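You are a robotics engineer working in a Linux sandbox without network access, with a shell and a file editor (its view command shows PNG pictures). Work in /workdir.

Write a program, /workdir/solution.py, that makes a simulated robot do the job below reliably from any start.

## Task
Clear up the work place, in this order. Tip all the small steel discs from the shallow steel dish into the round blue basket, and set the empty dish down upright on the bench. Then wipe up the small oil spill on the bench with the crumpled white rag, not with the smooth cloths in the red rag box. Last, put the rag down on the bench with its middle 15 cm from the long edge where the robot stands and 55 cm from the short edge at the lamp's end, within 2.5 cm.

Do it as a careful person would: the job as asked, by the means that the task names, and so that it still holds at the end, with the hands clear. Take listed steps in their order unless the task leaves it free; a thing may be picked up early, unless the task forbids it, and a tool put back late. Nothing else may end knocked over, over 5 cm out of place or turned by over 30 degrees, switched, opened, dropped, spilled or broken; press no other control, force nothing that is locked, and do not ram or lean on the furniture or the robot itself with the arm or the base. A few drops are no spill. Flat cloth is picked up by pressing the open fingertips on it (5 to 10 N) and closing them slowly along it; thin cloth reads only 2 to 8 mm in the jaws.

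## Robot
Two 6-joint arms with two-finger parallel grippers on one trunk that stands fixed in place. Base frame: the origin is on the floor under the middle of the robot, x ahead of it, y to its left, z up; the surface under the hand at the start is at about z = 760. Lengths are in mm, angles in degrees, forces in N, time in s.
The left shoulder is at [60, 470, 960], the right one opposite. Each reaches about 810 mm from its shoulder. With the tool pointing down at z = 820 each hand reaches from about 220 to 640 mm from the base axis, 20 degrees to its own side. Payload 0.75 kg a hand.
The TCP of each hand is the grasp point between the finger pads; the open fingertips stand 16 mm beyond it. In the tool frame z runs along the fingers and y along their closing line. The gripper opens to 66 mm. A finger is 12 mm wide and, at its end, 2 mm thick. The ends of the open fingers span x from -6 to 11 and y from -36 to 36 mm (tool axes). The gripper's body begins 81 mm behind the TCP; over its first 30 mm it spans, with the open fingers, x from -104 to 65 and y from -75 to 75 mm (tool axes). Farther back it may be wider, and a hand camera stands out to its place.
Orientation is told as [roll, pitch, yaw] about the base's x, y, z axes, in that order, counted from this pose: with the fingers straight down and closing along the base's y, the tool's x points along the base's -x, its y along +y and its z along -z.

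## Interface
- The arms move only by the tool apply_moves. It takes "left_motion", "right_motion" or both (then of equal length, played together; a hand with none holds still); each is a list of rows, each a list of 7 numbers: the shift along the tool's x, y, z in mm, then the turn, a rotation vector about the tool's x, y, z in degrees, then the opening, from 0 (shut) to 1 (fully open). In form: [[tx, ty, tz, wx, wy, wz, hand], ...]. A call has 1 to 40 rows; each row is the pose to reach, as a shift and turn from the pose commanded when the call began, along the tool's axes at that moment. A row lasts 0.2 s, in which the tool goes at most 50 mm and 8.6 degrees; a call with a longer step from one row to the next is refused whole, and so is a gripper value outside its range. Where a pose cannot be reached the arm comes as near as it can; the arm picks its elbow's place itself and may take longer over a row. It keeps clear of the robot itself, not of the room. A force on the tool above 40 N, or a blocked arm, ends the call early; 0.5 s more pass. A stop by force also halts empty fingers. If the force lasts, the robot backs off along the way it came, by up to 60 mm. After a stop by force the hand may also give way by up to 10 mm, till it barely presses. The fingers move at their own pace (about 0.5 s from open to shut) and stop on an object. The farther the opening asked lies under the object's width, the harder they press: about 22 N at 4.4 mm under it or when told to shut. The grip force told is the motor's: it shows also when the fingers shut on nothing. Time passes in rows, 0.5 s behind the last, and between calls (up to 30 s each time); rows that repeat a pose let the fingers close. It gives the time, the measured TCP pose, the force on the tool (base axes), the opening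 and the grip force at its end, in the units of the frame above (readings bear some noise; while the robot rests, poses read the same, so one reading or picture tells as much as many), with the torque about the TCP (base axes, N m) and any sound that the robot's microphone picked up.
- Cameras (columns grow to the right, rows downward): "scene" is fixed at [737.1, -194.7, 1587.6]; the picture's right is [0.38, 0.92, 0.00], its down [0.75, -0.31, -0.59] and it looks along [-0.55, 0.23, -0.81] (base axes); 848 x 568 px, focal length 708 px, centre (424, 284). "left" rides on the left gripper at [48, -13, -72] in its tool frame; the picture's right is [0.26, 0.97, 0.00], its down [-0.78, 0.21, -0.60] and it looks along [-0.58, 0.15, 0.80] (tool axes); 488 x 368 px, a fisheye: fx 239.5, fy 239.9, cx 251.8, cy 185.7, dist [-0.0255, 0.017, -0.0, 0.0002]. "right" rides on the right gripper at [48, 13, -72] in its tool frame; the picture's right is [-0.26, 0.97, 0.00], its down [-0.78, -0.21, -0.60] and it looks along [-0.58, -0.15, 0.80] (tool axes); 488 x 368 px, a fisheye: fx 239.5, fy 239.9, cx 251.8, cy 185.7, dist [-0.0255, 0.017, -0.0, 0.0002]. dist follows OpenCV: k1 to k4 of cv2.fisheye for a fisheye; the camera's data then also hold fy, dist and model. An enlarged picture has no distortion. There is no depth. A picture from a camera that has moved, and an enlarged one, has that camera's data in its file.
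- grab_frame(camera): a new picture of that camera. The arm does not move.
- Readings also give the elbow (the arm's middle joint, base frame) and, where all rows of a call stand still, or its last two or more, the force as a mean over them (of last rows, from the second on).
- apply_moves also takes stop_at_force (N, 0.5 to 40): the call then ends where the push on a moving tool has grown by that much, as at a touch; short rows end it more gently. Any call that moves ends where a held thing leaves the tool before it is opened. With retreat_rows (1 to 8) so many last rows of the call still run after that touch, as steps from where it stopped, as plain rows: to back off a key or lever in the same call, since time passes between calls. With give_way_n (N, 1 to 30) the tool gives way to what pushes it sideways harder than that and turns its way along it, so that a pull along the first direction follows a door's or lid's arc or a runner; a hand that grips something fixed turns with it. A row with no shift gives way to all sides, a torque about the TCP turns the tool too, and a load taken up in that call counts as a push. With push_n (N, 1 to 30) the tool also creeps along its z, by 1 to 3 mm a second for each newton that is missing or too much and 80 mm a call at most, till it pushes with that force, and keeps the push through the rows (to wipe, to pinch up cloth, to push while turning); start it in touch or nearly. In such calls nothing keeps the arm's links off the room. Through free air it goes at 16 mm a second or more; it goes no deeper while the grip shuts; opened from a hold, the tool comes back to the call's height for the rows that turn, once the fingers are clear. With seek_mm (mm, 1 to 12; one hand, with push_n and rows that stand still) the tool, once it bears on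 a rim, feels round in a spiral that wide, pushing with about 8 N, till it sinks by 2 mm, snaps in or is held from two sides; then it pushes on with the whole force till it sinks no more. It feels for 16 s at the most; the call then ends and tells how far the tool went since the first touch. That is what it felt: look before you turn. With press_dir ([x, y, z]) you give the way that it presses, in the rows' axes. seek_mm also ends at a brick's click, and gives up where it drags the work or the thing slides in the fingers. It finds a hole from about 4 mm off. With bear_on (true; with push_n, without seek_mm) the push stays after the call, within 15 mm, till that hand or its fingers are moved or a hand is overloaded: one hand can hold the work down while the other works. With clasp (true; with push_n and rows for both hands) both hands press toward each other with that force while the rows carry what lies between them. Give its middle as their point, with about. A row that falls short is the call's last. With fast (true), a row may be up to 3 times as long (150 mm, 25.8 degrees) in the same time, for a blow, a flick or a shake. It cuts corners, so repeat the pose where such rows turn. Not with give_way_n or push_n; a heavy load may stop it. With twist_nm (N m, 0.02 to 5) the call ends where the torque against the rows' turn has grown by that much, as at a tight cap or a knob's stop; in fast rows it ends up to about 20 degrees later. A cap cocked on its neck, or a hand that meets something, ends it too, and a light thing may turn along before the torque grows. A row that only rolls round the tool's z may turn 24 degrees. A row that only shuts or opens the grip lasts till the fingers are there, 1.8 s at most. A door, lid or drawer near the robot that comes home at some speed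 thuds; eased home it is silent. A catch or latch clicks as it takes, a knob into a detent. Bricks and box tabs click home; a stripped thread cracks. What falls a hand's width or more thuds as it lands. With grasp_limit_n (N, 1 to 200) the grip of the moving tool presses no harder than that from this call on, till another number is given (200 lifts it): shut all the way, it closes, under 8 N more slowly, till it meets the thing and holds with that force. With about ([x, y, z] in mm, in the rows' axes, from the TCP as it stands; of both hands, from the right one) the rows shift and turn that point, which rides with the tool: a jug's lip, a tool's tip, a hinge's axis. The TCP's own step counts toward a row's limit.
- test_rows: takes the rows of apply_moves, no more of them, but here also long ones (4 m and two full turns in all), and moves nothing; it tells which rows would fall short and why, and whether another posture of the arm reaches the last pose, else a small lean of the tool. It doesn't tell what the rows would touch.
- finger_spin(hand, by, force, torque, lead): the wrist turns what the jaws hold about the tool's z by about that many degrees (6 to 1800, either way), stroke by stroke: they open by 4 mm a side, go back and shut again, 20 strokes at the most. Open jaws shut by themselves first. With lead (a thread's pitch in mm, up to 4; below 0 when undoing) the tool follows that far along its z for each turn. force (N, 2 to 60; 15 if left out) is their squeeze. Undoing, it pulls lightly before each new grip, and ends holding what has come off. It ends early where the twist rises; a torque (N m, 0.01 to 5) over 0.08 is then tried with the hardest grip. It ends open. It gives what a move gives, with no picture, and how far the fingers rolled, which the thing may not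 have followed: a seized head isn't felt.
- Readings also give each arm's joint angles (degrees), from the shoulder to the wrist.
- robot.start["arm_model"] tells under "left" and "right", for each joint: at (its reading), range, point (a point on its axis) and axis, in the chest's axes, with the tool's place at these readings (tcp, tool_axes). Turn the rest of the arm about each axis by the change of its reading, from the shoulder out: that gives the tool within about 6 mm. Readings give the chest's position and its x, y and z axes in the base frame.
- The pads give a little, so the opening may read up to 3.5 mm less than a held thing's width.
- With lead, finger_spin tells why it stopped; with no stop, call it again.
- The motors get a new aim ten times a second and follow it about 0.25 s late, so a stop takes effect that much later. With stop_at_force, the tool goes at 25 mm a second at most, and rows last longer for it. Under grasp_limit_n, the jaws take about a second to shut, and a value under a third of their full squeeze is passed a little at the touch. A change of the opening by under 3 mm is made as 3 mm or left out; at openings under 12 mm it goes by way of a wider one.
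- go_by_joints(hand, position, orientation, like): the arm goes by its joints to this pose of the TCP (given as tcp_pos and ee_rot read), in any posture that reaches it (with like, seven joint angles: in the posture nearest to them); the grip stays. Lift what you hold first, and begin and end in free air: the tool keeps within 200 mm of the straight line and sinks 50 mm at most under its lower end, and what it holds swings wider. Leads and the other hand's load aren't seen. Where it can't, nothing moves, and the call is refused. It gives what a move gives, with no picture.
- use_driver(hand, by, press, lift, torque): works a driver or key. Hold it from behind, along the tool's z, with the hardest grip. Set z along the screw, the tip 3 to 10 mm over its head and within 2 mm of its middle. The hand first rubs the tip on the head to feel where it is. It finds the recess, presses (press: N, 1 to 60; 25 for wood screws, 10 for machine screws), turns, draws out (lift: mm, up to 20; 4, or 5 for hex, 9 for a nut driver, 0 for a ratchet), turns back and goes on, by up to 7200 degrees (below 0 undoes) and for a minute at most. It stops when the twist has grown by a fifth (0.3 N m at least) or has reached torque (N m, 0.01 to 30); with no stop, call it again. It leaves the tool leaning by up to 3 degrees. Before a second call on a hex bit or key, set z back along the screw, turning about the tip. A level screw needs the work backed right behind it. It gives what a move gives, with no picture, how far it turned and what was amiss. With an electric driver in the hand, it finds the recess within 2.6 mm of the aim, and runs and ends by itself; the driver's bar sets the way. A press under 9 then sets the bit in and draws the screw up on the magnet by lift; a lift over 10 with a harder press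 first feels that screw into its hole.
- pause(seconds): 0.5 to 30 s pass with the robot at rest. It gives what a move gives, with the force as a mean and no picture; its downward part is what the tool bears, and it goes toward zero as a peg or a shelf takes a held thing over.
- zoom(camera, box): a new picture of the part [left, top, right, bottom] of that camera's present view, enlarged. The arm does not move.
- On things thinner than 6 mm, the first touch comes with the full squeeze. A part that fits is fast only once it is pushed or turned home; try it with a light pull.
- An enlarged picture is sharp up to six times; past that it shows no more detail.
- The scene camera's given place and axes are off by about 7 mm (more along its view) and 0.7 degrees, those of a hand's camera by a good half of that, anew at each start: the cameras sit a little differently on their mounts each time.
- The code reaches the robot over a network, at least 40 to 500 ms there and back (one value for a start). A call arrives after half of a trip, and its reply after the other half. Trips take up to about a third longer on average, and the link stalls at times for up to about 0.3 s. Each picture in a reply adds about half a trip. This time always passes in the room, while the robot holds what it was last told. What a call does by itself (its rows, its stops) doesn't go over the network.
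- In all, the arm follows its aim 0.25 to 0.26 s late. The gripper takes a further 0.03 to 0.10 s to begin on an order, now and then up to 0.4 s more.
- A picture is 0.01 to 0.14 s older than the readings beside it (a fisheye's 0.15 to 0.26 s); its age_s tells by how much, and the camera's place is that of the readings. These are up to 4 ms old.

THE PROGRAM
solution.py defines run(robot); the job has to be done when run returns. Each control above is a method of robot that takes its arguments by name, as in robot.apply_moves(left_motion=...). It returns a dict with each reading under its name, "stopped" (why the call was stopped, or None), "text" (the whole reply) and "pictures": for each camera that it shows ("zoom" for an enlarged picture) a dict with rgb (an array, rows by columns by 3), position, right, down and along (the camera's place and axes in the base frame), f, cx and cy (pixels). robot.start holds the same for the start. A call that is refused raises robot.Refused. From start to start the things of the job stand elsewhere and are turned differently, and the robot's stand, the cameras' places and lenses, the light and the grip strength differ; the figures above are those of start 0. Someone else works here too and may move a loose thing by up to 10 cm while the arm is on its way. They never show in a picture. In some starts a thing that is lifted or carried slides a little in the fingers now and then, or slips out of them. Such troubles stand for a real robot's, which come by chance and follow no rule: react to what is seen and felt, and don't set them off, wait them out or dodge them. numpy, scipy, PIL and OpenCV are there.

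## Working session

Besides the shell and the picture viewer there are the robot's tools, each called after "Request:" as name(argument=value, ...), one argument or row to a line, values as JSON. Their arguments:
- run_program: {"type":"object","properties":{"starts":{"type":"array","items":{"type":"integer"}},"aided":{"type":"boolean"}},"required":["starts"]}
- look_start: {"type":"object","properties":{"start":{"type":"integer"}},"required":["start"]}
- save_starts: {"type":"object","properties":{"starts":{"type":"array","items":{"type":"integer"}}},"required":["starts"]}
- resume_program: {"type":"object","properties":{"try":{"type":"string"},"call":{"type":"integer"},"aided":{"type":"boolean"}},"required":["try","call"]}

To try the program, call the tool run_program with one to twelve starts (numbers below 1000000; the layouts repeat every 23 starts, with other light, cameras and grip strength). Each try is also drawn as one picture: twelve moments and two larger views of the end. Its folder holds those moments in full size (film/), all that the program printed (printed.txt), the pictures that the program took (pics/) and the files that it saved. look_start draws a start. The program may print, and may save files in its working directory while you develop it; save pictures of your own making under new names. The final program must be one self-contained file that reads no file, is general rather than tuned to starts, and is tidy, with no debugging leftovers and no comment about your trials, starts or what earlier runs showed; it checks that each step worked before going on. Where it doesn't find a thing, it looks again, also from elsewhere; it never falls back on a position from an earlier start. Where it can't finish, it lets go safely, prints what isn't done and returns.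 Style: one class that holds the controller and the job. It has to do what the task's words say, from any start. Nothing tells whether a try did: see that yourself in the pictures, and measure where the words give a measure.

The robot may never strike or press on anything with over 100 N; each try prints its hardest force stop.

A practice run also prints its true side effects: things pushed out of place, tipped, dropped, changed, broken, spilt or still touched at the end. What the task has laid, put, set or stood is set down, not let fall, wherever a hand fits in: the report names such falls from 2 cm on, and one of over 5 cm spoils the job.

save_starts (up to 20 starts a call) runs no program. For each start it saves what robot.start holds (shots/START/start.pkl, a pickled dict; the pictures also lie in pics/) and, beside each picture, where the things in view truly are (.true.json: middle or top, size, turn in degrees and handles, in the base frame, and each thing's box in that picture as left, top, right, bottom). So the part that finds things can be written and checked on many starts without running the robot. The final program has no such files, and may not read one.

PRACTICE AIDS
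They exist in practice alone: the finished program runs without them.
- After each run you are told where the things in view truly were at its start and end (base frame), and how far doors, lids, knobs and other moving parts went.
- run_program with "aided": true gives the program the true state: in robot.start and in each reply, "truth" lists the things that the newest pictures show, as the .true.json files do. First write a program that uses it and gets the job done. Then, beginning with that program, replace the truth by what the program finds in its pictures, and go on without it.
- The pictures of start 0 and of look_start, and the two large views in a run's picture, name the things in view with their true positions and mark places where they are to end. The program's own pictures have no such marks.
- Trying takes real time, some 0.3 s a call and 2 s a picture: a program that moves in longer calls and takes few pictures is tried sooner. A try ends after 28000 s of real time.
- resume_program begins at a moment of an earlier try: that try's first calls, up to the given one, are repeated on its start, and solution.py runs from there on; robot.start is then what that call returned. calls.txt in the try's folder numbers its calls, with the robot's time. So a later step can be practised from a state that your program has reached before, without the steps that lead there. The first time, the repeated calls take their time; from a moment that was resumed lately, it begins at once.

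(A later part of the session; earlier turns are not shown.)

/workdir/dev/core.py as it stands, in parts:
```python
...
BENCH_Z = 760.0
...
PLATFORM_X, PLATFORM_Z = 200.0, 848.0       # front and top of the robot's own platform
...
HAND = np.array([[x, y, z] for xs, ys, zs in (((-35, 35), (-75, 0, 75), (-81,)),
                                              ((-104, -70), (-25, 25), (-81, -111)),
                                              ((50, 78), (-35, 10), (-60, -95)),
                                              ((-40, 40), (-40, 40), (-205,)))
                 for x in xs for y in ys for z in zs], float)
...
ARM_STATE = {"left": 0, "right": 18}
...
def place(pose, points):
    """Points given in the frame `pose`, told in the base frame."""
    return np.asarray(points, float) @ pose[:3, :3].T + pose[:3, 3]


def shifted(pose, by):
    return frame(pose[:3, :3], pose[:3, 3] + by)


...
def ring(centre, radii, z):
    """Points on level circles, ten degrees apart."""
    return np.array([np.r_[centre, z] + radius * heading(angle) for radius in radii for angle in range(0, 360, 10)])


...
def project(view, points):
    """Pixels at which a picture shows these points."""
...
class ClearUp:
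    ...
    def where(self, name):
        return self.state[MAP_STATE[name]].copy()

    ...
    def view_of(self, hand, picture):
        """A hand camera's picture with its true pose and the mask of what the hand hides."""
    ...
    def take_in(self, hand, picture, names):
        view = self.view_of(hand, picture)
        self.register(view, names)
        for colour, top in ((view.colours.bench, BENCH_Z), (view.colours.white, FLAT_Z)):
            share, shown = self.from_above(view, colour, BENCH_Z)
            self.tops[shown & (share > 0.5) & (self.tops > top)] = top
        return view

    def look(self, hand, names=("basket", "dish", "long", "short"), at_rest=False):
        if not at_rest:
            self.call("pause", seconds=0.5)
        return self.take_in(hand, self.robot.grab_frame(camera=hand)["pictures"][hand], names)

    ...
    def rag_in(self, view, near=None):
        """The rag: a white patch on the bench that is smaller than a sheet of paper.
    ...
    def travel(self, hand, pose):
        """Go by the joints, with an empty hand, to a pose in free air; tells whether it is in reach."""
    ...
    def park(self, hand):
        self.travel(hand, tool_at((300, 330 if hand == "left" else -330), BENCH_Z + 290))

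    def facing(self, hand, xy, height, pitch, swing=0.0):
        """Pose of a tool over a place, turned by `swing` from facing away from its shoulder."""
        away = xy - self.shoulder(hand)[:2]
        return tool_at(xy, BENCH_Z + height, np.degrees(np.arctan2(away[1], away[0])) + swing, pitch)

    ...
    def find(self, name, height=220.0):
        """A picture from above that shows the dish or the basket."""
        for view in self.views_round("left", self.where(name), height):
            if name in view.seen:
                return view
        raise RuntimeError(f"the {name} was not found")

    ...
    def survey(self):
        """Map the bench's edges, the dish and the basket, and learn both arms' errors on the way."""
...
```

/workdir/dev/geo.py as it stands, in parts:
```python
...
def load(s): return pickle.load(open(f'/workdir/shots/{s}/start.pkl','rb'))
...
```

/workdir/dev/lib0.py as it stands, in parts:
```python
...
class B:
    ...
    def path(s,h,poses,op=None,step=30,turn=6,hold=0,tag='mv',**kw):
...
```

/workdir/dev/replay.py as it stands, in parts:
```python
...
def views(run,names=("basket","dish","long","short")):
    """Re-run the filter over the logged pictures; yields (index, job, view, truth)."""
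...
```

```bash
cd /workdir; python3 - <<'E'
import cv2,numpy as np
ims=[cv2.imread(f'runs/040_start4630/pics/{n}.png') for n in ('025_left','029_left','044_left','053_left','065_left','073_left','094_left','098_left','102_left','107_left','256_left','280_left')]
cv2.imwrite('dev/t.png',np.vstack([np.hstack(ims[i:i+4]) for i in (0,4,8)]))
E
cat dev/replay.py; cat dev/wrap.py; cat dev/mk.sh
```

```text
import pickle,glob,numpy as np,core
from core import *
np.set_printoptions(precision=1,suppress=True,linewidth=200)
def log(run): return pickle.load(open(glob.glob(f'/workdir/runs/{run}/log.pkl')[0],'rb'))
class End(Exception): pass
class Replay:
    Refused=KeyError
    def __init__(s,L): s.L=L; s.start=L[0]; s.i=0
    def __getattr__(s,n):
        def f(**a):
            s.i+=1
            if s.i>=len(s.L) or s.L[s.i]['call']!=n: raise End(f'{s.i} {n}')
            return s.L[s.i]
        return f
def views(run,names=("basket","dish","long","short")):
    """Re-run the filter over the logged pictures; yields (index, job, view, truth)."""
    L=log(run); j=ClearUp(Replay(L))
    for h in ARM_STATE: yield 0,j,j.take_in(h,L[0]['pictures'][h],('basket','dish','long')),L[0].get('truth')
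    for i,r in enumerate(L[1:],1):
        if 'left_tcp_pos' in r:
            j.reading=r
            for h in ARM_STATE: j.opening[h]=1 if r[h+'_width']>64 else r[h+'_width']/66
        if r['call']=='grab_frame' and r['args']['camera']!='scene':
            h=r['args']['camera']; held=h=='left' and j.opening[h]<.2
            yield i,j,j.take_in(h,r['pictures'][h],[n for n in names if not(held and n=='dish')]),r.get('truth')
        if r['call']=='zoom' and r['args']['camera']!='scene': yield i,j,j.view_of(r['args']['camera'],r['pictures']['zoom']),r.get('truth')


# ---- development logging ----
import pickle, traceback, time
DISH_ONLY = False
MISPOUR = False
FAULTS = False
T0 = time.time()
np.set_printoptions(precision=1, suppress=True, linewidth=200)
class Logged:
    def __init__(s, robot):
        s.r = robot; s.start = robot.start; s.Refused = robot.Refused; s.log = [dict(robot.start, call='start', args={})]; s.job = None; s.n = 0
    def __getattr__(s, name):
        def f(**a):
            import sys
            fr = sys._getframe(1); who = []
            while fr and len(who) < 2:
                if fr.f_code.co_name not in ('call', 'play', 'f', 'move', '<listcomp>'): who.append(fr.f_code.co_name)
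                fr = fr.f_back
            r = getattr(s.r, name)(**a); s.n += 1
            s.log.append(dict(r, call=name, args=a, state=s.job.state.copy(), who=who))
            if 'time_s' in r and name != 'pause':
                h = a.get('hand') or ('left' if 'left_motion' in a else 'right'); j = s.job; old = j.reading; j.reading = r
                t = j.tool(h); j.reading = old
                extra = [l for l in r['text'].split('\n') if l and not l.startswith(('left_', 'right_', 'chest', 'time_s', 'left joints', 'right joints'))]
                print(f"#{s.n} {r['time_s']:5.1f} [{time.time() - T0:4.0f}] {'<'.join(who):24s} {h[0]} true", t[:3, 3], 'read', r[h + '_tcp_pos'], 'F', np.round(r[h + '_contact_force']), 'w', r[h + '_width'], r[h + '_gripper_force'], r['stopped'] or '', ' | '.join(extra)[:200])
            return r
        return f
def inject(job, robot):
    d = [t['centre'] for t in robot.start['truth'] if 'dish' in t['name']][0][:2]
    modes = {(273,178):'dishA',(261,132):'dishB',(308,223):'basketA',(364,205):'basketB',(271,137):'rag',(273,157):'ragdrop1',
             (429,225):'ragdrop2',(297,133):'ragdrop3',(249,193):'dishdrop1',(340,271):'dishdrop2',(336,215):'ragB',(278,94):'dishdrop3'}
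    mode = min(modes.items(), key=lambda m: np.linalg.norm(np.subtract(m[0], d)))[1]; print('MODE', mode)
    def before(name, act, nth=1):
        f = getattr(job, name); c = [0]
        def g(*a, **k):
            c[0] += 1
            if c[0] == nth: print('FAULT', name); act(*a)
            return f(*a, **k)
        setattr(job, name, g)
    def shift(name, by): job.state[MAP_STATE[name]] += by
    def drop(hand, by):
        job.nudge(hand, np.array(by, float), 15); job.set_jaws(hand, 0.6); job.nudge(hand, UP * 45, 15); job.set_jaws(hand, 0)
        raise RuntimeError('what was held has left the tool')
    def ragshift(by): job.rag = job.rag + by
    if mode == 'dishA': before('grasp_dish', lambda: shift('dish', [40, 80]))
    if mode == 'dishB': before('grasp_dish', lambda: shift('dish', [30, -90]))
    if mode == 'basketA': before('pour', lambda s: shift('basket', [-70, -50]))
    if mode == 'basketB': before('pour', lambda s: shift('basket', [-20, 80]))
    if mode == 'rag': before('pinch_rag', lambda h: ragshift([50, 85])); before('pinch_rag', lambda h: ragshift([-20, 95]), 2)
    if mode == 'ragB': before('pinch_rag', lambda h: ragshift([-40, 30])); before('pinch_rag', lambda h: ragshift([35, -25]), 2)
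    if mode == 'ragdrop1': before('wipe', lambda o: drop('right', [20, -40, 0]), 2)
    if mode == 'ragdrop2': before('lay_rag', lambda h, xy: drop(h, [40, 110, 0]), 2)
    if mode == 'ragdrop3': before('wipe', lambda o: drop('right', [0, -30, 0]), 1)
    if mode == 'dishdrop1': before('pour', lambda s: drop('left', [0, 0, 35]))
    if mode == 'dishdrop2': before('set_dish_down', lambda s: drop('left', [20, 60, 0]))
    if mode == 'dishdrop3': before('pour', lambda s: drop('left', [0, 0, 110]))
def run(robot):
    import sys
    real = sys.stdout; sys.stdout = open('log.txt', 'w')
    L = Logged(robot); job = L.job = ClearUp(L)
    reg = job.register
    def register(view, names):
        reg(view, names)
        print(f"   pic#{L.n} {view.hand} saw", sorted(view.seen), 'basket', job.where('basket'), 'dish', job.where('dish'), 'goal', job.goal(), 'skew', job.state[SKEW].round(1))
    job.register = register
    if DISH_ONLY: job.wipe_up = job.put_rag_away = lambda *a: None
    if MISPOUR:
        pp = job.pour_poses
        job.pour_poses = lambda *a: [shifted(p, [-125, -25, 0]) for p in pp(*a)]
    if FAULTS: inject(job, robot)
    def noisy(f):
        def g():
            try: return f()
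            except Exception as e: print('MISHAP', f.__name__, type(e).__name__, e); raise
        return g
    for n in ('survey', 'empty_dish', 'gather_discs', 'wipe_up', 'put_rag_away'): setattr(job, n, noisy(getattr(job, n)))
    sd = job.stray_discs
    def stray_discs(v):
        r = sd(v); print('#   strays', [(p.centre.round().tolist(), int(p.area)) for p in r]); return r
    job.stray_discs = stray_discs
    try: job.run()
    except Exception: print(traceback.format_exc())
    finally:
        pickle.dump(L.log, open('log.pkl', 'wb')); sys.stdout.close(); sys.stdout = real
        print(''.join(l[:170].rstrip() + '\n' for l in open('log.txt') if not l.startswith(('#', '   pic')))[-900:], f'real {time.time() - T0:.0f} s')
#!/bin/sh
cd /workdir; cat dev/core.py dev/wrap.py > solution.py; python3 -m py_compile solution.py && rm -rf __pycache__
```

View /workdir/dev/t.png

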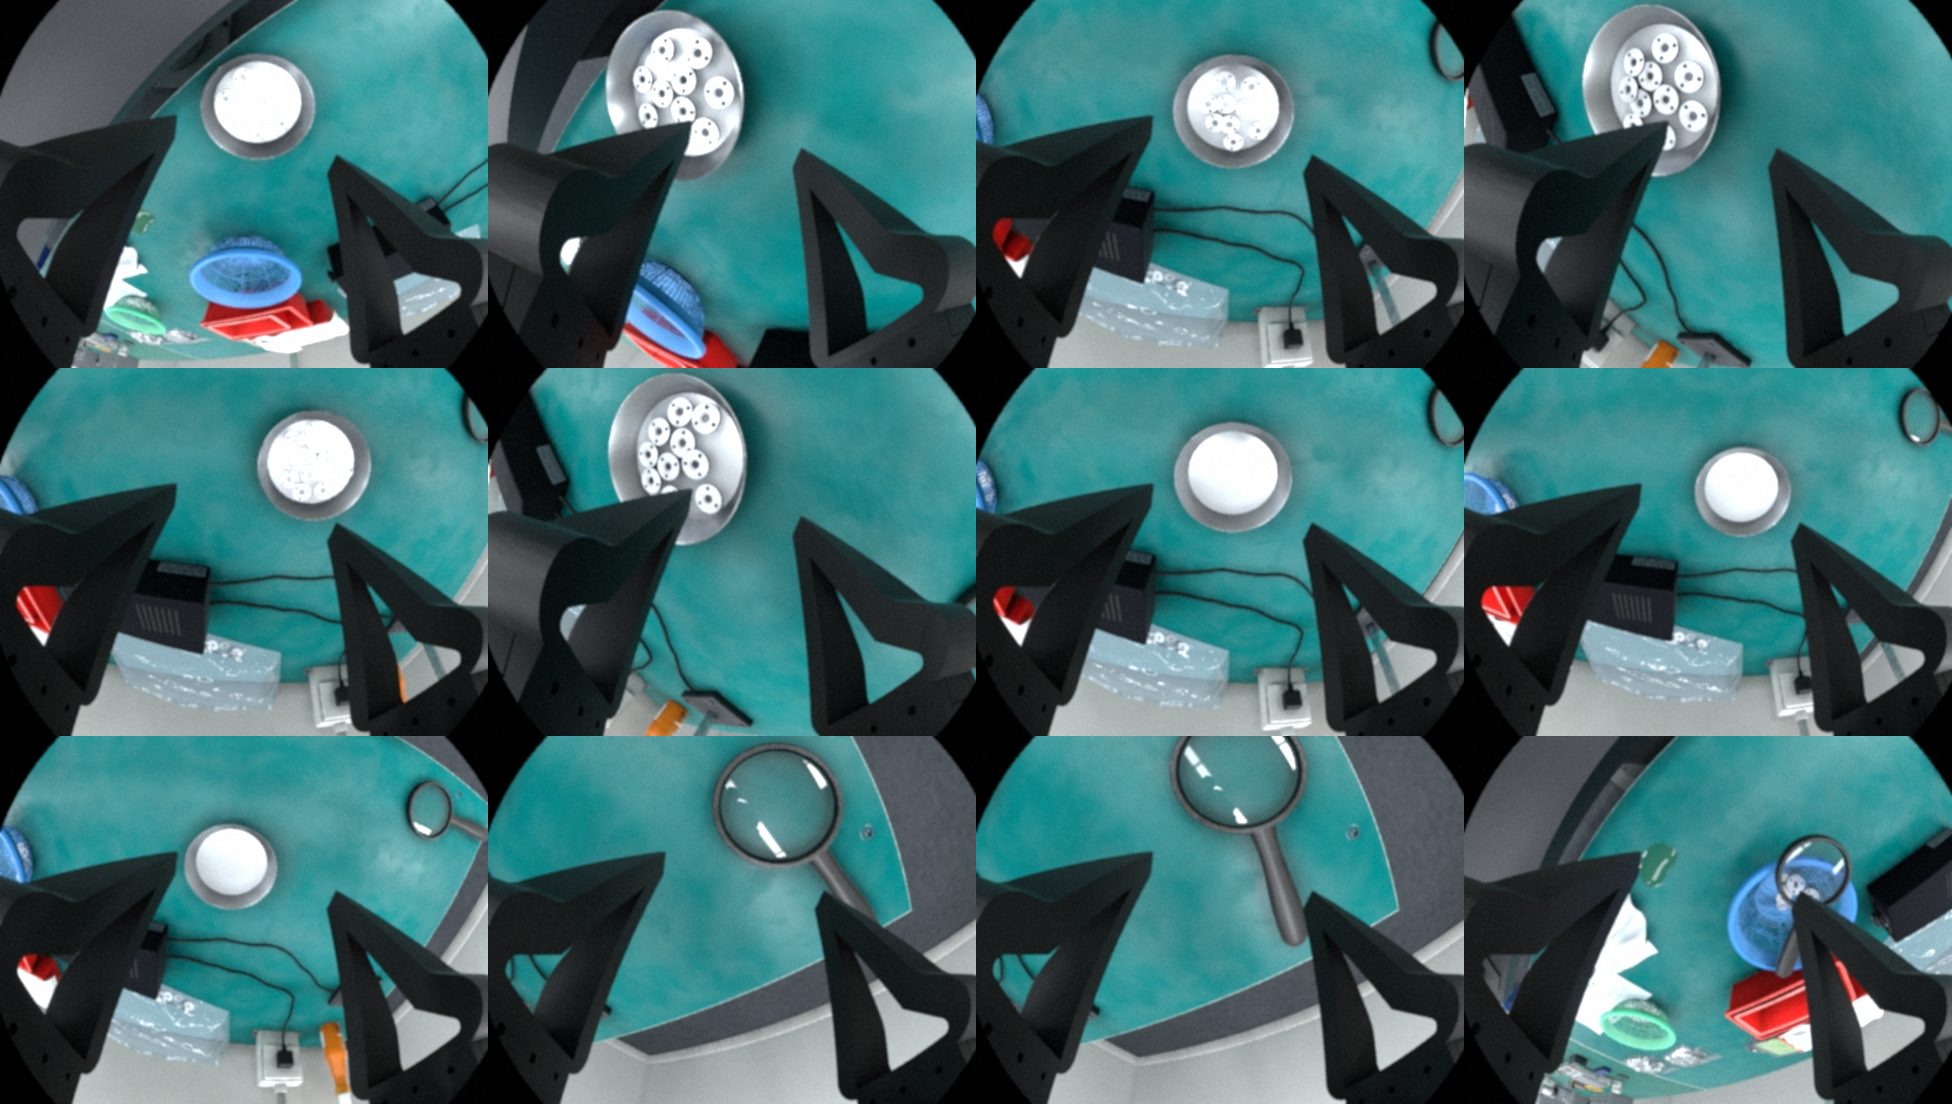

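```bash
cd /workdir; for s in 4625 4627 4635 4632; do echo == $s; awk '{printf "%s:%s:%s  ", $1,$2,substr($4,1,5)} NR%12==0{print ""}' runs/040_start$s/calls.txt; echo; ls runs/040_start$s/pics | grep png | sed 's/.png//' | tr '\n' ' '; echo; done; cat runs/040_start4630/pics/025_left.json
```

```text
== 4625
1:2.5:go_by  2:4.0:go_by  3:5.0:pause  4:5.1:grab_  5:6.8:go_by  6:7.9:pause  7:7.9:grab_  8:9.6:go_by  9:10.7:pause  10:10.7:grab_  11:12.4:go_by  12:13.4:pause  
13:13.5:grab_  14:15.1:go_by  15:16.7:go_by  16:17.8:pause  17:17.8:grab_  18:19.9:go_by  19:21.3:go_by  20:22.4:pause  21:22.4:grab_  22:24.4:go_by  23:25.5:pause  24:25.6:grab_  
25:27.2:go_by  26:28.9:apply  27:30.0:pause  28:30.0:grab_  29:31.8:apply  30:32.6:apply  31:34.0:apply  32:35.7:apply  33:37.5:apply  34:43.0:apply  35:43.0:grab_  36:46.9:apply  
37:53.3:apply  38:56.8:apply  39:58.5:apply  40:61.3:apply  41:63.7:apply  42:64.8:apply  43:66.2:go_by  44:67.3:pause  45:67.3:grab_  46:69.3:go_by  47:71.1:go_by  48:72.2:pause  
49:72.2:grab_  50:74.0:go_by  51:75.1:pause  52:75.2:grab_  53:76.6:go_by  54:77.7:pause  55:77.7:grab_  56:80.0:go_by  57:81.6:go_by  58:82.6:pause  59:82.7:grab_  60:84.4:go_by  
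61:85.4:pause  62:85.5:grab_  63:87.2:go_by  64:88.2:pause  65:88.3:grab_  66:90.4:apply  67:91.5:pause  68:91.5:grab_  69:93.2:apply  70:95.0:apply  71:99.4:apply  72:101.3:apply  
73:104.0:apply  74:105.7:apply  75:114.3:apply  76:122.9:apply  77:126.0:apply  78:127.5:apply  79:129.1:apply  80:130.9:apply  81:139.5:apply  82:148.1:apply  83:151.0:apply  84:152.6:apply  
85:155.6:apply  86:156.6:pause  87:156.7:grab_  88:156.9:zoom  89:160.6:apply  90:162.4:apply  91:171.0:apply  92:179.6:apply  93:182.5:apply  94:184.1:apply  95:186.9:apply  96:187.9:pause  
97:188.0:grab_  98:188.2:zoom  99:192.0:apply  100:193.7:apply  101:202.4:apply  102:210.9:apply  103:213.9:apply  104:215.5:apply  105:218.2:apply  106:219.3:pause  107:219.3:grab_  108:219.5:zoom  
109:222.5:apply  110:224.7:apply  111:226.6:apply  112:228.2:apply  113:230.0:go_by  114:231.6:go_by  115:232.6:pause  116:232.7:grab_  117:234.8:apply  118:235.8:pause  119:235.9:grab_  120:237.6:apply  
121:239.4:apply  122:248.2:apply  123:250.1:apply  124:253.1:apply  125:255.4:apply  126:267.0:apply  127:268.6:apply  128:269.4:go_by  129:270.4:go_by  130:271.5:pause  131:271.5:grab_  132:273.1:go_by  
133:273.9:go_by  
000_left 000_right 000_scene 005_left 008_left 012_left 015_left 020_right 025_left 028_right 033_left 042_right 055_left 060_left 064_left 067_left 072_right 075_right 079_right 082_right 110_right 111_zoom 122_right 123_zoom 134_right 135_zoom 144_left 148_left 162_left 
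== 4627
1:2.6:go_by  2:4.4:go_by  3:5.8:pause  4:6.1:grab_  5:8.3:go_by  6:9.6:pause  7:9.9:grab_  8:12.0:go_by  9:13.3:pause  10:13.7:grab_  11:15.8:go_by  12:17.1:pause  
13:17.4:grab_  14:19.5:go_by  15:21.4:go_by  16:22.7:pause  17:23.1:grab_  18:25.6:go_by  19:27.1:go_by  20:28.5:pause  21:28.8:grab_  22:31.3:go_by  23:32.6:pause  24:33.0:grab_  
25:35.0:go_by  26:37.0:apply  27:38.4:pause  28:38.7:grab_  29:41.1:apply  30:42.7:apply  31:44.8:apply  32:47.5:apply  33:53.0:apply  34:53.3:grab_  35:57.4:apply  36:63.7:apply  
37:66.9:apply  38:68.9:apply  39:72.0:apply  40:74.6:apply  41:76.1:apply  42:77.6:go_by  43:79.0:pause  44:79.3:grab_  45:81.7:go_by  46:83.5:go_by  47:84.8:pause  48:85.2:grab_  
49:87.6:go_by  50:88.9:pause  51:89.2:grab_  52:91.1:go_by  53:92.5:pause  54:92.8:grab_  55:95.5:go_by  56:97.3:go_by  57:98.7:pause  58:99.0:grab_  59:101.1:go_by  60:102.5:pause  
61:102.8:grab_  62:104.9:go_by  63:106.3:pause  64:106.6:grab_  65:108.9:apply  66:110.2:pause  67:110.6:grab_  68:112.7:apply  69:114.7:apply  70:129.6:apply  71:131.8:apply  72:134.7:apply  
73:136.8:apply  74:145.7:apply  75:154.5:apply  76:158.6:apply  77:160.4:apply  78:162.3:apply  79:164.3:apply  80:173.2:apply  81:182.1:apply  82:186.3:apply  83:188.2:apply  84:191.2:apply  
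85:192.6:pause  86:192.9:grab_  87:193.6:zoom  88:197.7:apply  89:199.8:apply  90:208.7:apply  91:217.5:apply  92:221.6:apply  93:223.4:apply  94:226.5:apply  95:227.8:pause  96:228.2:grab_  
97:228.8:zoom  98:232.9:apply  99:235.0:apply  100:243.9:apply  101:252.7:apply  102:257.1:apply  103:258.9:apply  104:262.0:apply  105:263.4:pause  106:263.7:grab_  107:264.3:zoom  108:267.7:apply  
109:270.2:apply  110:272.4:apply  111:274.3:apply  112:276.3:go_by  113:278.1:go_by  114:279.5:pause  115:279.8:grab_  116:282.6:apply  117:283.9:pause  118:284.2:grab_  119:286.4:apply  120:288.5:apply  
121:294.7:apply  122:296.9:apply  123:300.2:apply  124:302.7:apply  125:305.4:apply  126:307.2:apply  127:308.3:go_by  128:309.6:go_by  129:310.9:pause  130:311.3:grab_  131:313.3:go_by  132:314.3:go_by  

000_left 000_right 000_scene 005_left 008_left 012_left 016_left 021_right 026_left 029_right 034_left 043_right 056_left 061_left 065_left 068_left 074_right 077_right 081_right 084_right 111_right 112_zoom 124_right 125_zoom 136_right 137_zoom 146_left 150_left 163_left 
== 4635
1:2.6:go_by  2:4.3:go_by  3:5.6:pause  4:5.9:grab_  5:8.0:go_by  6:9.3:pause  7:9.5:grab_  8:11.4:go_by  9:12.7:pause  10:13.0:grab_  11:15.0:go_by  12:16.2:pause  
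13:16.5:grab_  14:18.8:go_by  15:21.3:go_by  16:22.5:pause  17:22.8:grab_  18:25.9:go_by  19:27.6:go_by  20:28.9:pause  21:29.1:grab_  22:31.6:go_by  23:32.8:pause  24:33.1:grab_  
25:35.0:go_by  26:37.0:apply  27:38.3:pause  28:38.6:grab_  29:40.7:apply  30:41.6:apply  31:43.4:apply  32:45.4:apply  33:47.4:apply  34:53.3:apply  35:53.5:grab_  36:57.7:apply  
37:64.3:apply  38:68.0:apply  39:70.0:apply  40:72.0:apply  41:74.5:apply  42:75.9:apply  43:77.3:go_by  44:78.6:pause  45:78.9:grab_  46:80.2:go_by  47:81.5:pause  48:81.8:grab_  
49:83.7:go_by  50:85.6:apply  51:86.9:pause  52:87.2:grab_  53:89.2:apply  54:90.6:apply  55:92.6:apply  56:94.5:apply  57:101.5:apply  58:101.7:grab_  59:105.9:apply  60:112.9:apply  
61:114.4:apply  62:116.3:apply  63:118.5:apply  64:121.1:apply  65:122.5:apply  66:124.0:go_by  67:125.3:pause  68:125.7:grab_  69:128.1:go_by  70:129.9:go_by  71:131.3:pause  72:131.6:grab_  
73:133.8:go_by  74:135.1:pause  75:135.4:grab_  76:136.7:go_by  77:138.5:go_by  78:140.1:apply  79:141.3:pause  80:141.6:grab_  81:143.1:apply  82:145.7:go_by  83:147.0:pause  84:147.2:grab_  
85:148.9:go_by  86:150.2:pause  87:150.5:grab_  88:152.9:go_by  89:155.2:go_by  90:156.4:pause  91:156.7:grab_  92:158.7:go_by  93:160.0:pause  94:160.3:grab_  95:162.5:go_by  96:163.8:pause  
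97:164.1:grab_  98:166.3:apply  99:167.6:pause  100:167.8:grab_  101:169.8:apply  102:171.8:apply  103:177.0:apply  104:179.2:apply  105:182.2:apply  106:184.2:apply  107:193.0:apply  108:201.8:apply  
109:204.6:apply  110:206.3:apply  111:208.6:apply  112:210.5:apply  113:219.4:apply  114:228.1:apply  115:231.1:apply  116:232.9:apply  117:235.5:apply  118:236.8:pause  119:237.0:grab_  120:237.6:zoom  
121:241.2:apply  122:243.2:apply  123:252.1:apply  124:260.8:apply  125:263.6:apply  126:265.4:apply  127:268.0:apply  128:269.2:pause  129:269.5:grab_  130:270.1:zoom  131:273.2:apply  132:275.6:apply  
133:277.4:apply  134:279.2:apply  135:281.3:go_by  136:283.5:go_by  137:284.8:pause  138:285.0:grab_  139:287.2:apply  140:288.5:pause  141:288.8:grab_  142:290.8:apply  143:292.8:apply  144:297.6:apply  
145:299.8:apply  146:303.0:apply  147:305.4:apply  148:307.2:apply  149:309.0:apply  150:310.0:go_by  151:311.2:go_by  152:312.5:pause  153:312.8:grab_  154:314.8:go_by  155:315.8:go_by  
000_left 000_right 000_scene 005_left 008_left 012_left 015_left 021_right 026_left 030_right 035_left 044_right 057_left 061_right 066_left 074_right 086_left 091_left 095_left 100_left 105_left 108_left 113_right 116_right 120_right 123_right 148_right 149_zoom 160_right 161_zoom 170_left 173_left 186_left 
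== 4632
1:2.7:go_by  2:4.1:go_by  3:5.2:pause  4:5.3:grab_  5:7.0:go_by  6:8.1:pause  7:8.2:grab_  8:9.8:go_by  9:10.9:pause  10:11.0:grab_  11:12.8:go_by  12:13.8:pause  
13:13.9:grab_  14:15.9:go_by  15:17.0:pause  16:17.1:grab_  17:19.1:go_by  18:20.8:go_by  19:21.9:pause  20:22.0:grab_  21:24.2:go_by  22:25.4:go_by  23:26.5:pause  24:26.6:grab_  
25:28.7:go_by  26:29.8:pause  27:29.9:grab_  28:31.6:go_by  29:33.4:apply  30:34.5:pause  31:34.6:grab_  32:36.4:apply  33:37.2:apply  34:38.8:apply  35:40.6:apply  36:43.1:apply  
37:47.6:apply  38:47.7:grab_  39:51.5:apply  40:56.9:apply  41:59.8:apply  42:61.6:apply  43:63.5:apply  44:65.8:apply  45:67.9:apply  46:69.2:go_by  47:70.3:pause  48:70.4:grab_  
49:72.4:go_by  50:73.9:go_by  51:75.0:pause  52:75.1:grab_  53:77.0:go_by  54:78.0:pause  55:78.1:grab_  56:79.8:go_by  57:80.9:pause  58:81.0:grab_  59:83.5:go_by  60:85.3:go_by  
61:86.4:pause  62:86.5:grab_  63:88.2:go_by  64:89.3:pause  65:89.4:grab_  66:91.2:go_by  67:92.2:pause  68:92.3:grab_  69:94.3:apply  70:95.4:pause  71:95.5:grab_  72:97.2:apply  
73:99.0:apply  74:107.4:apply  75:109.4:apply  76:112.0:apply  77:113.8:apply  78:122.5:apply  79:131.1:apply  80:134.9:apply  81:136.5:apply  82:138.3:apply  83:140.1:apply  84:148.8:apply  
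85:157.4:apply  86:161.4:apply  87:163.0:apply  88:165.6:apply  89:166.7:pause  90:166.8:grab_  91:167.0:zoom  92:170.6:apply  93:172.4:apply  94:181.1:apply  95:189.7:apply  96:193.7:apply  
97:195.2:apply  98:197.9:apply  99:199.0:pause  100:199.1:grab_  101:199.3:zoom  102:202.2:apply  103:204.4:apply  104:206.4:apply  105:208.0:apply  106:210.0:go_by  107:211.8:go_by  108:212.9:pause  
109:213.0:grab_  110:215.2:apply  111:216.3:pause  112:216.4:grab_  113:218.2:apply  114:220.0:apply  115:224.2:apply  116:226.2:apply  117:229.4:apply  118:231.6:apply  119:238.1:apply  120:239.7:apply  
121:240.5:go_by  122:241.6:go_by  123:242.7:pause  124:242.8:grab_  125:244.5:go_by  126:245.3:go_by  
000_left 000_right 000_scene 005_left 008_left 012_left 015_left 019_left 024_right 028_left 032_right 037_left 046_right 059_left 064_left 067_left 071_left 076_right 079_right 083_right 086_right 114_right 115_zoom 126_right 127_zoom 136_left 140_left 154_left 
{"position": [199.3, 243.8, 1003.6], "right": [0.6028, 0.7974, -0.027], "down": [0.6471, -0.4689, 0.6012], "along": [0.4667, -0.3799, -0.7986], "f": 239.5, "cx": 251.8, "cy": 185.7, "fy": 239.9, "dist": [-0.0255, 0.017, -0.0, 0.0002], "model": "fisheye", "age_s": 0.202}
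```

```bash
cd /workdir; cat > dev/allpics.py <<'E'
import glob,sys,os,cv2,numpy as np
fs=[f for f in sorted(glob.glob(f'/workdir/runs/{sys.argv[1]}/pics/*.png')) if 'scene' not in f][int(sys.argv[2]):int(sys.argv[3])]
ims=[]
for f in fs:
    im=cv2.resize(cv2.imread(f),(366,276),interpolation=cv2.INTER_AREA); cv2.putText(im,os.path.basename(f),(4,268),0,.55,(0,255,255),1); ims.append(im)
while len(ims)%5: ims.append(ims[0]*0)
cv2.imwrite(sys.argv[4] if len(sys.argv)>4 else '/workdir/dev/t.png',np.vstack([np.hstack(ims[i:i+5]) for i in range(0,len(ims),5)]))
E
python3 dev/allpics.py 040_start4635 7 32 dev/t.png
```

```text
(no output)
```

View /workdir/dev/t.png

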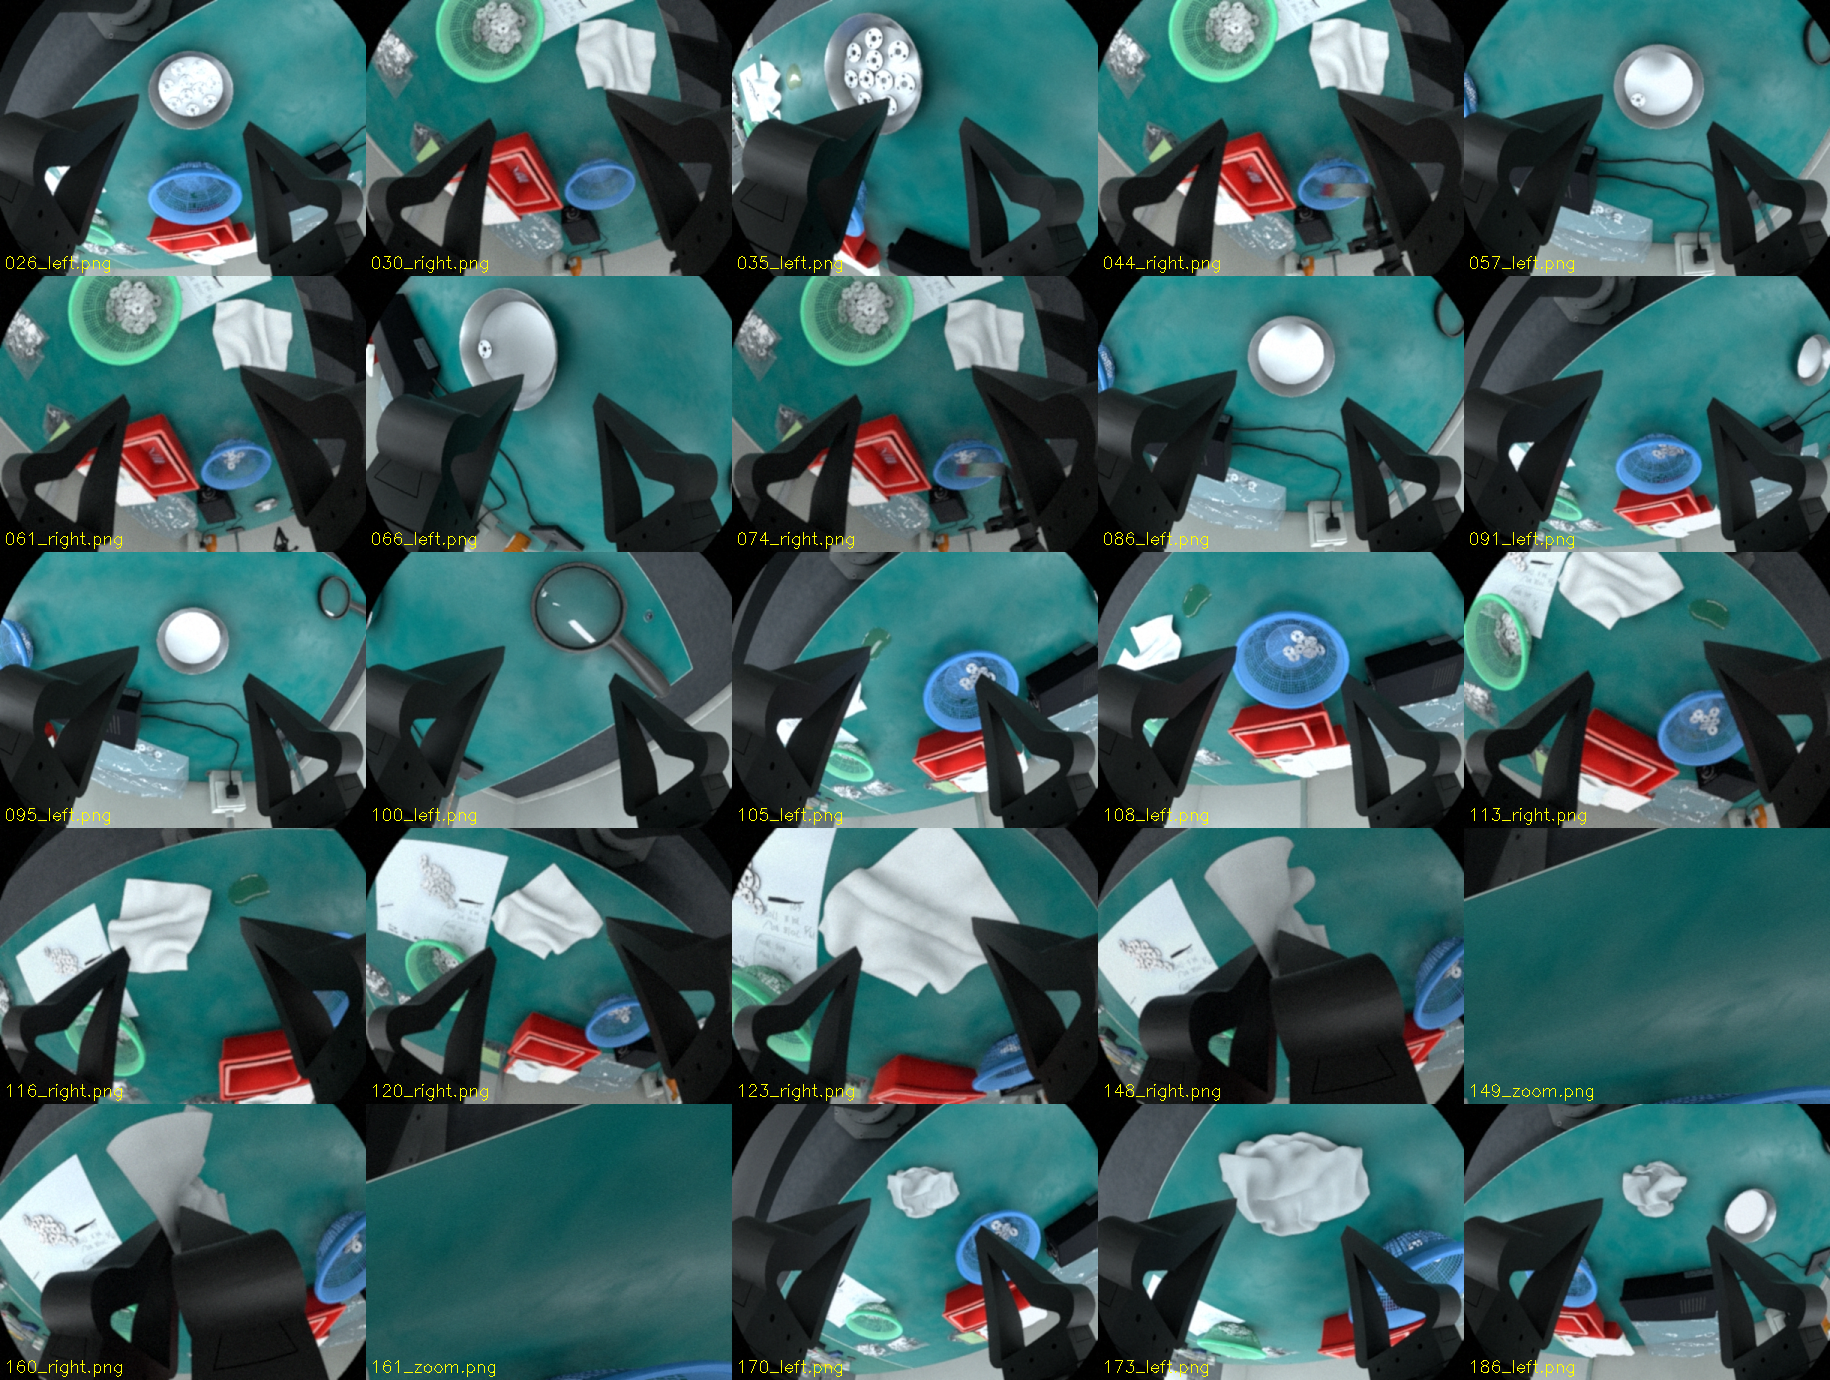

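```bash
cd /workdir; cat > dev/exp4.py <<'E'


# ---- experiment: views of the dish ----
import pickle
def run(robot):
    job = ClearUp(robot); out = []
    for hand in ARM_STATE:
        job.rag_in(job.take_in(hand, robot.start["pictures"][hand], ("basket", "dish", "long")))
    job.survey()
    def keep(tag, view):
        px = project(view, ring(job.where("dish"), [62], BENCH_Z + 12))
        box = np.r_[px.min(0), px.max(0)].clip(0, np.tile(view.rgb.shape[1::-1], 2))
        z = job.view_of("left", robot.zoom(camera="left", box=box.astype(int).tolist())["pictures"]["zoom"])
        out.append((tag, job.where("dish"), vars(view), vars(z)))
    keep("top", job.find("dish", 170))
    xy = job.where("dish")
    for pitch in (-20, -35, 20, 35):
        pose = job.facing("left", xy, 150, pitch)
        camera, line = place(pose, [48, -13, -72]), pose[:3, :3] @ [-0.3, 0.1, 1]
        foot = camera[:2] + line[:2] * (BENCH_Z - camera[2]) / line[2]
        pose = shifted(pose, [*(xy - foot), 0])
        if place(pose, HAND)[:, 2].min() > PLATFORM_Z + 30 and job.travel("left", pose):
            keep(f"pitch{pitch}", job.look("left"))
    job.park("left")
    pickle.dump(out, open("views.pkl", "wb"))
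E
cat dev/core.py dev/exp4.py > solution.py
```

```text
(no output)
```

Request:
run_program(
  starts=[4630,4635,4624],
  aided=false,
)

```text
start 4630: the program ran to its end; ended at 36 s after 39 calls; force stops 0; side effects: none; picture: runs/041_start4630/film.png
truly, at the start (base frame, mm): steel sample dish middle [265.0, 200.0, 772.0], turned 116.0 degrees; blue basket middle [445.0, 40.0, 793.0], turned -90.0 degrees; sample disc middle [260.0, 211.0, 765.0], turned -147.0 degrees; sample disc middle [258.0, 190.0, 765.0], turned -147.0 degrees; sample disc middle [277.0, 199.0, 765.0], turned 178.0 degrees; sample disc middle [250.0, 229.0, 765.0], turned 151.0 degrees; sample disc middle [233.0, 207.0, 765.0], turned 123.0 degrees; sample disc middle [240.0, 179.0, 765.0], turned 162.0 degrees; sample disc middle [265.0, 167.0, 765.0], turned 165.0 degrees; sample disc middle [291.0, 180.0, 765.0], turned 122.0 degrees; sample disc middle [297.0, 208.0, 765.0], turned 122.0 degrees; sample disc middle [279.0, 230.0, 765.0], turned -124.0 degrees; green bench top top [635.0, -650.0, 760.0], turned -90.0 degrees; white rag middle [313.0, -197.0, 768.0], its own corners [[227.0, -219.0, 760.0], [349.0, -282.0, 760.0], [387.0, -168.0, 764.0], [282.0, -105.0, 760.0]], 76% lying open; lamp dimmer middle [582.0, 244.0, 794.0], turned -4.0 degrees; dimmer dial middle [557.0, 136.0, 797.0], turned to 0.0 degrees (shut 0.0, open 270.0)
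truly, at the end (base frame, mm): steel sample dish middle [265.0, 200.0, 772.0], turned 116.0 degrees; blue basket middle [445.0, 40.0, 793.0], turned -90.0 degrees; sample disc middle [260.0, 211.0, 765.0], turned -147.0 degrees; sample disc middle [258.0, 190.0, 765.0], turned -147.0 degrees; sample disc middle [277.0, 199.0, 765.0], turned 178.0 degrees; sample disc middle [250.0, 229.0, 765.0], turned 151.0 degrees; sample disc middle [233.0, 207.0, 765.0], turned 123.0 degrees; sample disc middle [240.0, 179.0, 765.0], turned 162.0 degrees; sample disc middle [265.0, 167.0, 765.0], turned 165.0 degrees; sample disc middle [291.0, 180.0, 765.0], turned 122.0 degrees; sample disc middle [297.0, 208.0, 765.0], turned 122.0 degrees; sample disc middle [279.0, 230.0, 765.0], turned -124.0 degrees; white rag middle [313.0, -197.0, 768.0], its own corners [[227.0, -219.0, 760.0], [349.0, -282.0, 760.0], [387.0, -168.0, 764.0], [282.0, -105.0, 760.0]], 76% lying open; steel disc middle [317.0, -377.0, 764.0], turned -14.0 degrees; steel disc middle [336.0, -377.0, 764.0], turned 27.0 degrees; steel disc middle [320.0, -369.0, 761.0], turned -67.0 degrees
truly, parts that move: dimmer dial turns from 0 (shut) to 270 (open) degrees: 0 at the start, 0 to 0 on the way, 0 at the end

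start 4635: the program ran to its end; ended at 45 s after 35 calls; force stops 0; side effects: none; picture: runs/041_start4635/film.png
truly, at the start (base frame, mm): steel sample dish middle [388.0, 129.0, 772.0], turned 178.0 degrees; blue basket middle [545.0, 40.0, 793.0], turned -90.0 degrees; sample disc middle [376.0, 129.0, 765.0], turned -85.0 degrees; sample disc middle [394.0, 118.0, 765.0], turned -85.0 degrees; sample disc middle [394.0, 139.0, 765.0], turned -120.0 degrees; sample disc middle [355.0, 130.0, 765.0], turned -147.0 degrees; sample disc middle [367.0, 104.0, 765.0], turned -175.0 degrees; sample disc middle [394.0, 97.0, 765.0], turned -136.0 degrees; sample disc middle [417.0, 114.0, 765.0], turned -133.0 degrees; sample disc middle [418.0, 142.0, 765.0], turned -176.0 degrees; sample disc middle [396.0, 161.0, 765.0], turned -176.0 degrees; sample disc middle [368.0, 155.0, 765.0], turned -62.0 degrees; green bench top top [735.0, -650.0, 760.0], turned -90.0 degrees; white rag middle [413.0, -197.0, 768.0], its own corners [[327.0, -219.0, 760.0], [449.0, -282.0, 760.0], [487.0, -168.0, 764.0], [382.0, -105.0, 760.0]], 76% lying open
truly, at the end (base frame, mm): steel sample dish middle [388.0, 129.0, 772.0], turned 178.0 degrees; blue basket middle [545.0, 40.0, 793.0], turned -90.0 degrees; sample disc middle [376.0, 129.0, 765.0], turned -85.0 degrees; sample disc middle [394.0, 118.0, 765.0], turned -85.0 degrees; sample disc middle [394.0, 139.0, 765.0], turned -120.0 degrees; sample disc middle [355.0, 130.0, 765.0], turned -147.0 degrees; sample disc middle [367.0, 104.0, 765.0], turned -175.0 degrees; sample disc middle [394.0, 97.0, 765.0], turned -136.0 degrees; sample disc middle [417.0, 114.0, 765.0], turned -133.0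 degrees; sample disc middle [418.0, 142.0, 765.0], turned -176.0 degrees; sample disc middle [396.0, 161.0, 765.0], turned -176.0 degrees; sample disc middle [368.0, 155.0, 765.0], turned -62.0 degrees; green bench top top [735.0, -650.0, 760.0], turned -90.0 degrees; white rag middle [413.0, -197.0, 768.0], its own corners [[327.0, -219.0, 760.0], [449.0, -282.0, 760.0], [487.0, -168.0, 764.0], [382.0, -105.0, 760.0]], 76% lying open; steel disc middle [395.0, -401.0, 763.0], turned -57.0 degrees; steel disc middle [403.0, -384.0, 761.0], turned -59.0 degrees
truly, parts that move: dimmer dial turns from 0 (shut) to 270 (open) degrees: 0 at the start, 0 to 0 on the way, 0 at the end

start 4624: the program ran to its end; ended at 39 s after 39 calls; force stops 0; side effects: none; picture: runs/041_start4624/film.png
truly, at the start (base frame, mm): steel sample dish middle [273.0, 178.0, 772.0], turned -14.0 degrees; blue basket middle [445.0, 40.0, 793.0], turned -90.0 degrees; sample disc middle [285.0, 175.0, 765.0], turned 83.0 degrees; sample disc middle [270.0, 190.0, 765.0], turned 83.0 degrees; sample disc middle [265.0, 169.0, 765.0], turned 48.0 degrees; sample disc middle [305.0, 170.0, 765.0], turned 20.0 degrees; sample disc middle [299.0, 198.0, 765.0], turned -7.0 degrees; sample disc middle [274.0, 211.0, 765.0], turned 32.0 degrees; sample disc middle [248.0, 199.0, 765.0], turned 35.0 degrees; sample disc middle [241.0, 171.0, 765.0], turned -8.0 degrees; sample disc middle [258.0, 149.0, 765.0], turned -8.0 degrees; sample disc middle [287.0, 148.0, 765.0], turned 106.0 degrees; green bench top top [635.0, -650.0, 760.0], turned -90.0 degrees; white rag middle [313.0, -197.0, 768.0], its own corners [[227.0, -219.0, 760.0], [349.0, -282.0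, 760.0], [387.0, -168.0, 764.0], [282.0, -105.0, 760.0]], 76% lying open; dimmer dial middle [557.0, 136.0, 797.0], turned to 0.0 degrees (shut 0.0, open 270.0); lamp dimmer middle [582.0, 244.0, 794.0], turned -4.0 degrees
truly, at the end (base frame, mm): steel sample dish middle [273.0, 178.0, 772.0], turned -14.0 degrees; blue basket middle [445.0, 40.0, 793.0], turned -90.0 degrees; sample disc middle [285.0, 175.0, 765.0], turned 83.0 degrees; sample disc middle [270.0, 190.0, 765.0], turned 83.0 degrees; sample disc middle [265.0, 169.0, 765.0], turned 48.0 degrees; sample disc middle [305.0, 170.0, 765.0], turned 20.0 degrees; sample disc middle [299.0, 198.0, 765.0], turned -7.0 degrees; sample disc middle [274.0, 211.0, 765.0], turned 32.0 degrees; sample disc middle [248.0, 199.0, 765.0], turned 35.0 degrees; sample disc middle [241.0, 171.0, 765.0], turned -8.0 degrees; sample disc middle [258.0, 149.0, 765.0], turned -8.0 degrees; sample disc middle [287.0, 148.0, 765.0], turned 106.0 degrees; white rag middle [313.0, -197.0, 768.0], its own corners [[227.0, -219.0, 760.0], [349.0, -282.0, 760.0], [387.0, -168.0, 764.0], [282.0, -105.0, 760.0]], 76% lying open; steel disc middle [317.0, -377.0, 764.0], turned -14.0 degrees; steel disc middle [320.0, -369.0, 761.0], turned -67.0 degrees; steel disc middle [336.0, -377.0, 764.0], turned 27.0 degrees
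truly, parts that move: dimmer dial turns from 0 (shut) to 270 (open) degrees: 0 at the start, 0 to 0 on the way, 0 at the end
```

```bash
cd /workdir; cp dev/core.py solution.py; python3 - <<'E'
import cv2,numpy as np,pickle
rows=[]
for s in (4630,4635,4624):
    o=pickle.load(open(f'runs/041_start{s}/views.pkl','rb'))
    a=[];b=[]
    for tag,xy,v,z in o:
        im=cv2.resize(v['rgb'][...,::-1],(300,226)); cv2.putText(im,f'{s} {tag}',(4,220),0,.55,(0,255,255),1); a.append(im)
        b.append(cv2.resize(z['rgb'][...,::-1],(300,226),interpolation=cv2.INTER_AREA)); print(s,tag,z['rgb'].shape,v['pose'][:3,3].round(),xy.round())
    while len(a)<5: a.append(a[0]*0); b.append(a[0]*0)
    rows+= [np.hstack(a),np.hstack(b)]
cv2.imwrite('dev/t.png',np.vstack(rows))
E
```

```text
4630 top (488, 488, 3) [ 203.  241. 1001.] [259. 202.]
4630 pitch-20 (488, 488, 3) [154. 304. 955.] [263. 199.]
4630 pitch-35 (488, 488, 3) [103. 365. 938.] [262. 201.]
4630 pitch20 (488, 488, 3) [247. 181. 984.] [260. 203.]
4630 pitch35 (488, 488, 3) [286. 127. 986.] [261. 202.]
4635 top (488, 488, 3) [ 313.  172. 1000.] [383. 133.]
4635 pitch-20 (488, 488, 3) [260. 224. 955.] [385. 131.]
4635 pitch-35 (488, 488, 3) [201. 279. 937.] [386. 131.]
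4635 pitch20 (488, 488, 3) [376. 109. 989.] [385. 131.]
4624 top (488, 488, 3) [ 211.  221. 1015.] [273. 176.]
4624 pitch-20 (488, 488, 3) [163. 286. 966.] [276. 172.]
4624 pitch-35 (488, 488, 3) [110. 351. 946.] [276. 173.]
4624 pitch20 (488, 488, 3) [262. 153. 998.] [275. 174.]
4624 pitch35 (488, 488, 3) [301.  96. 999.] [275. 175.]
```

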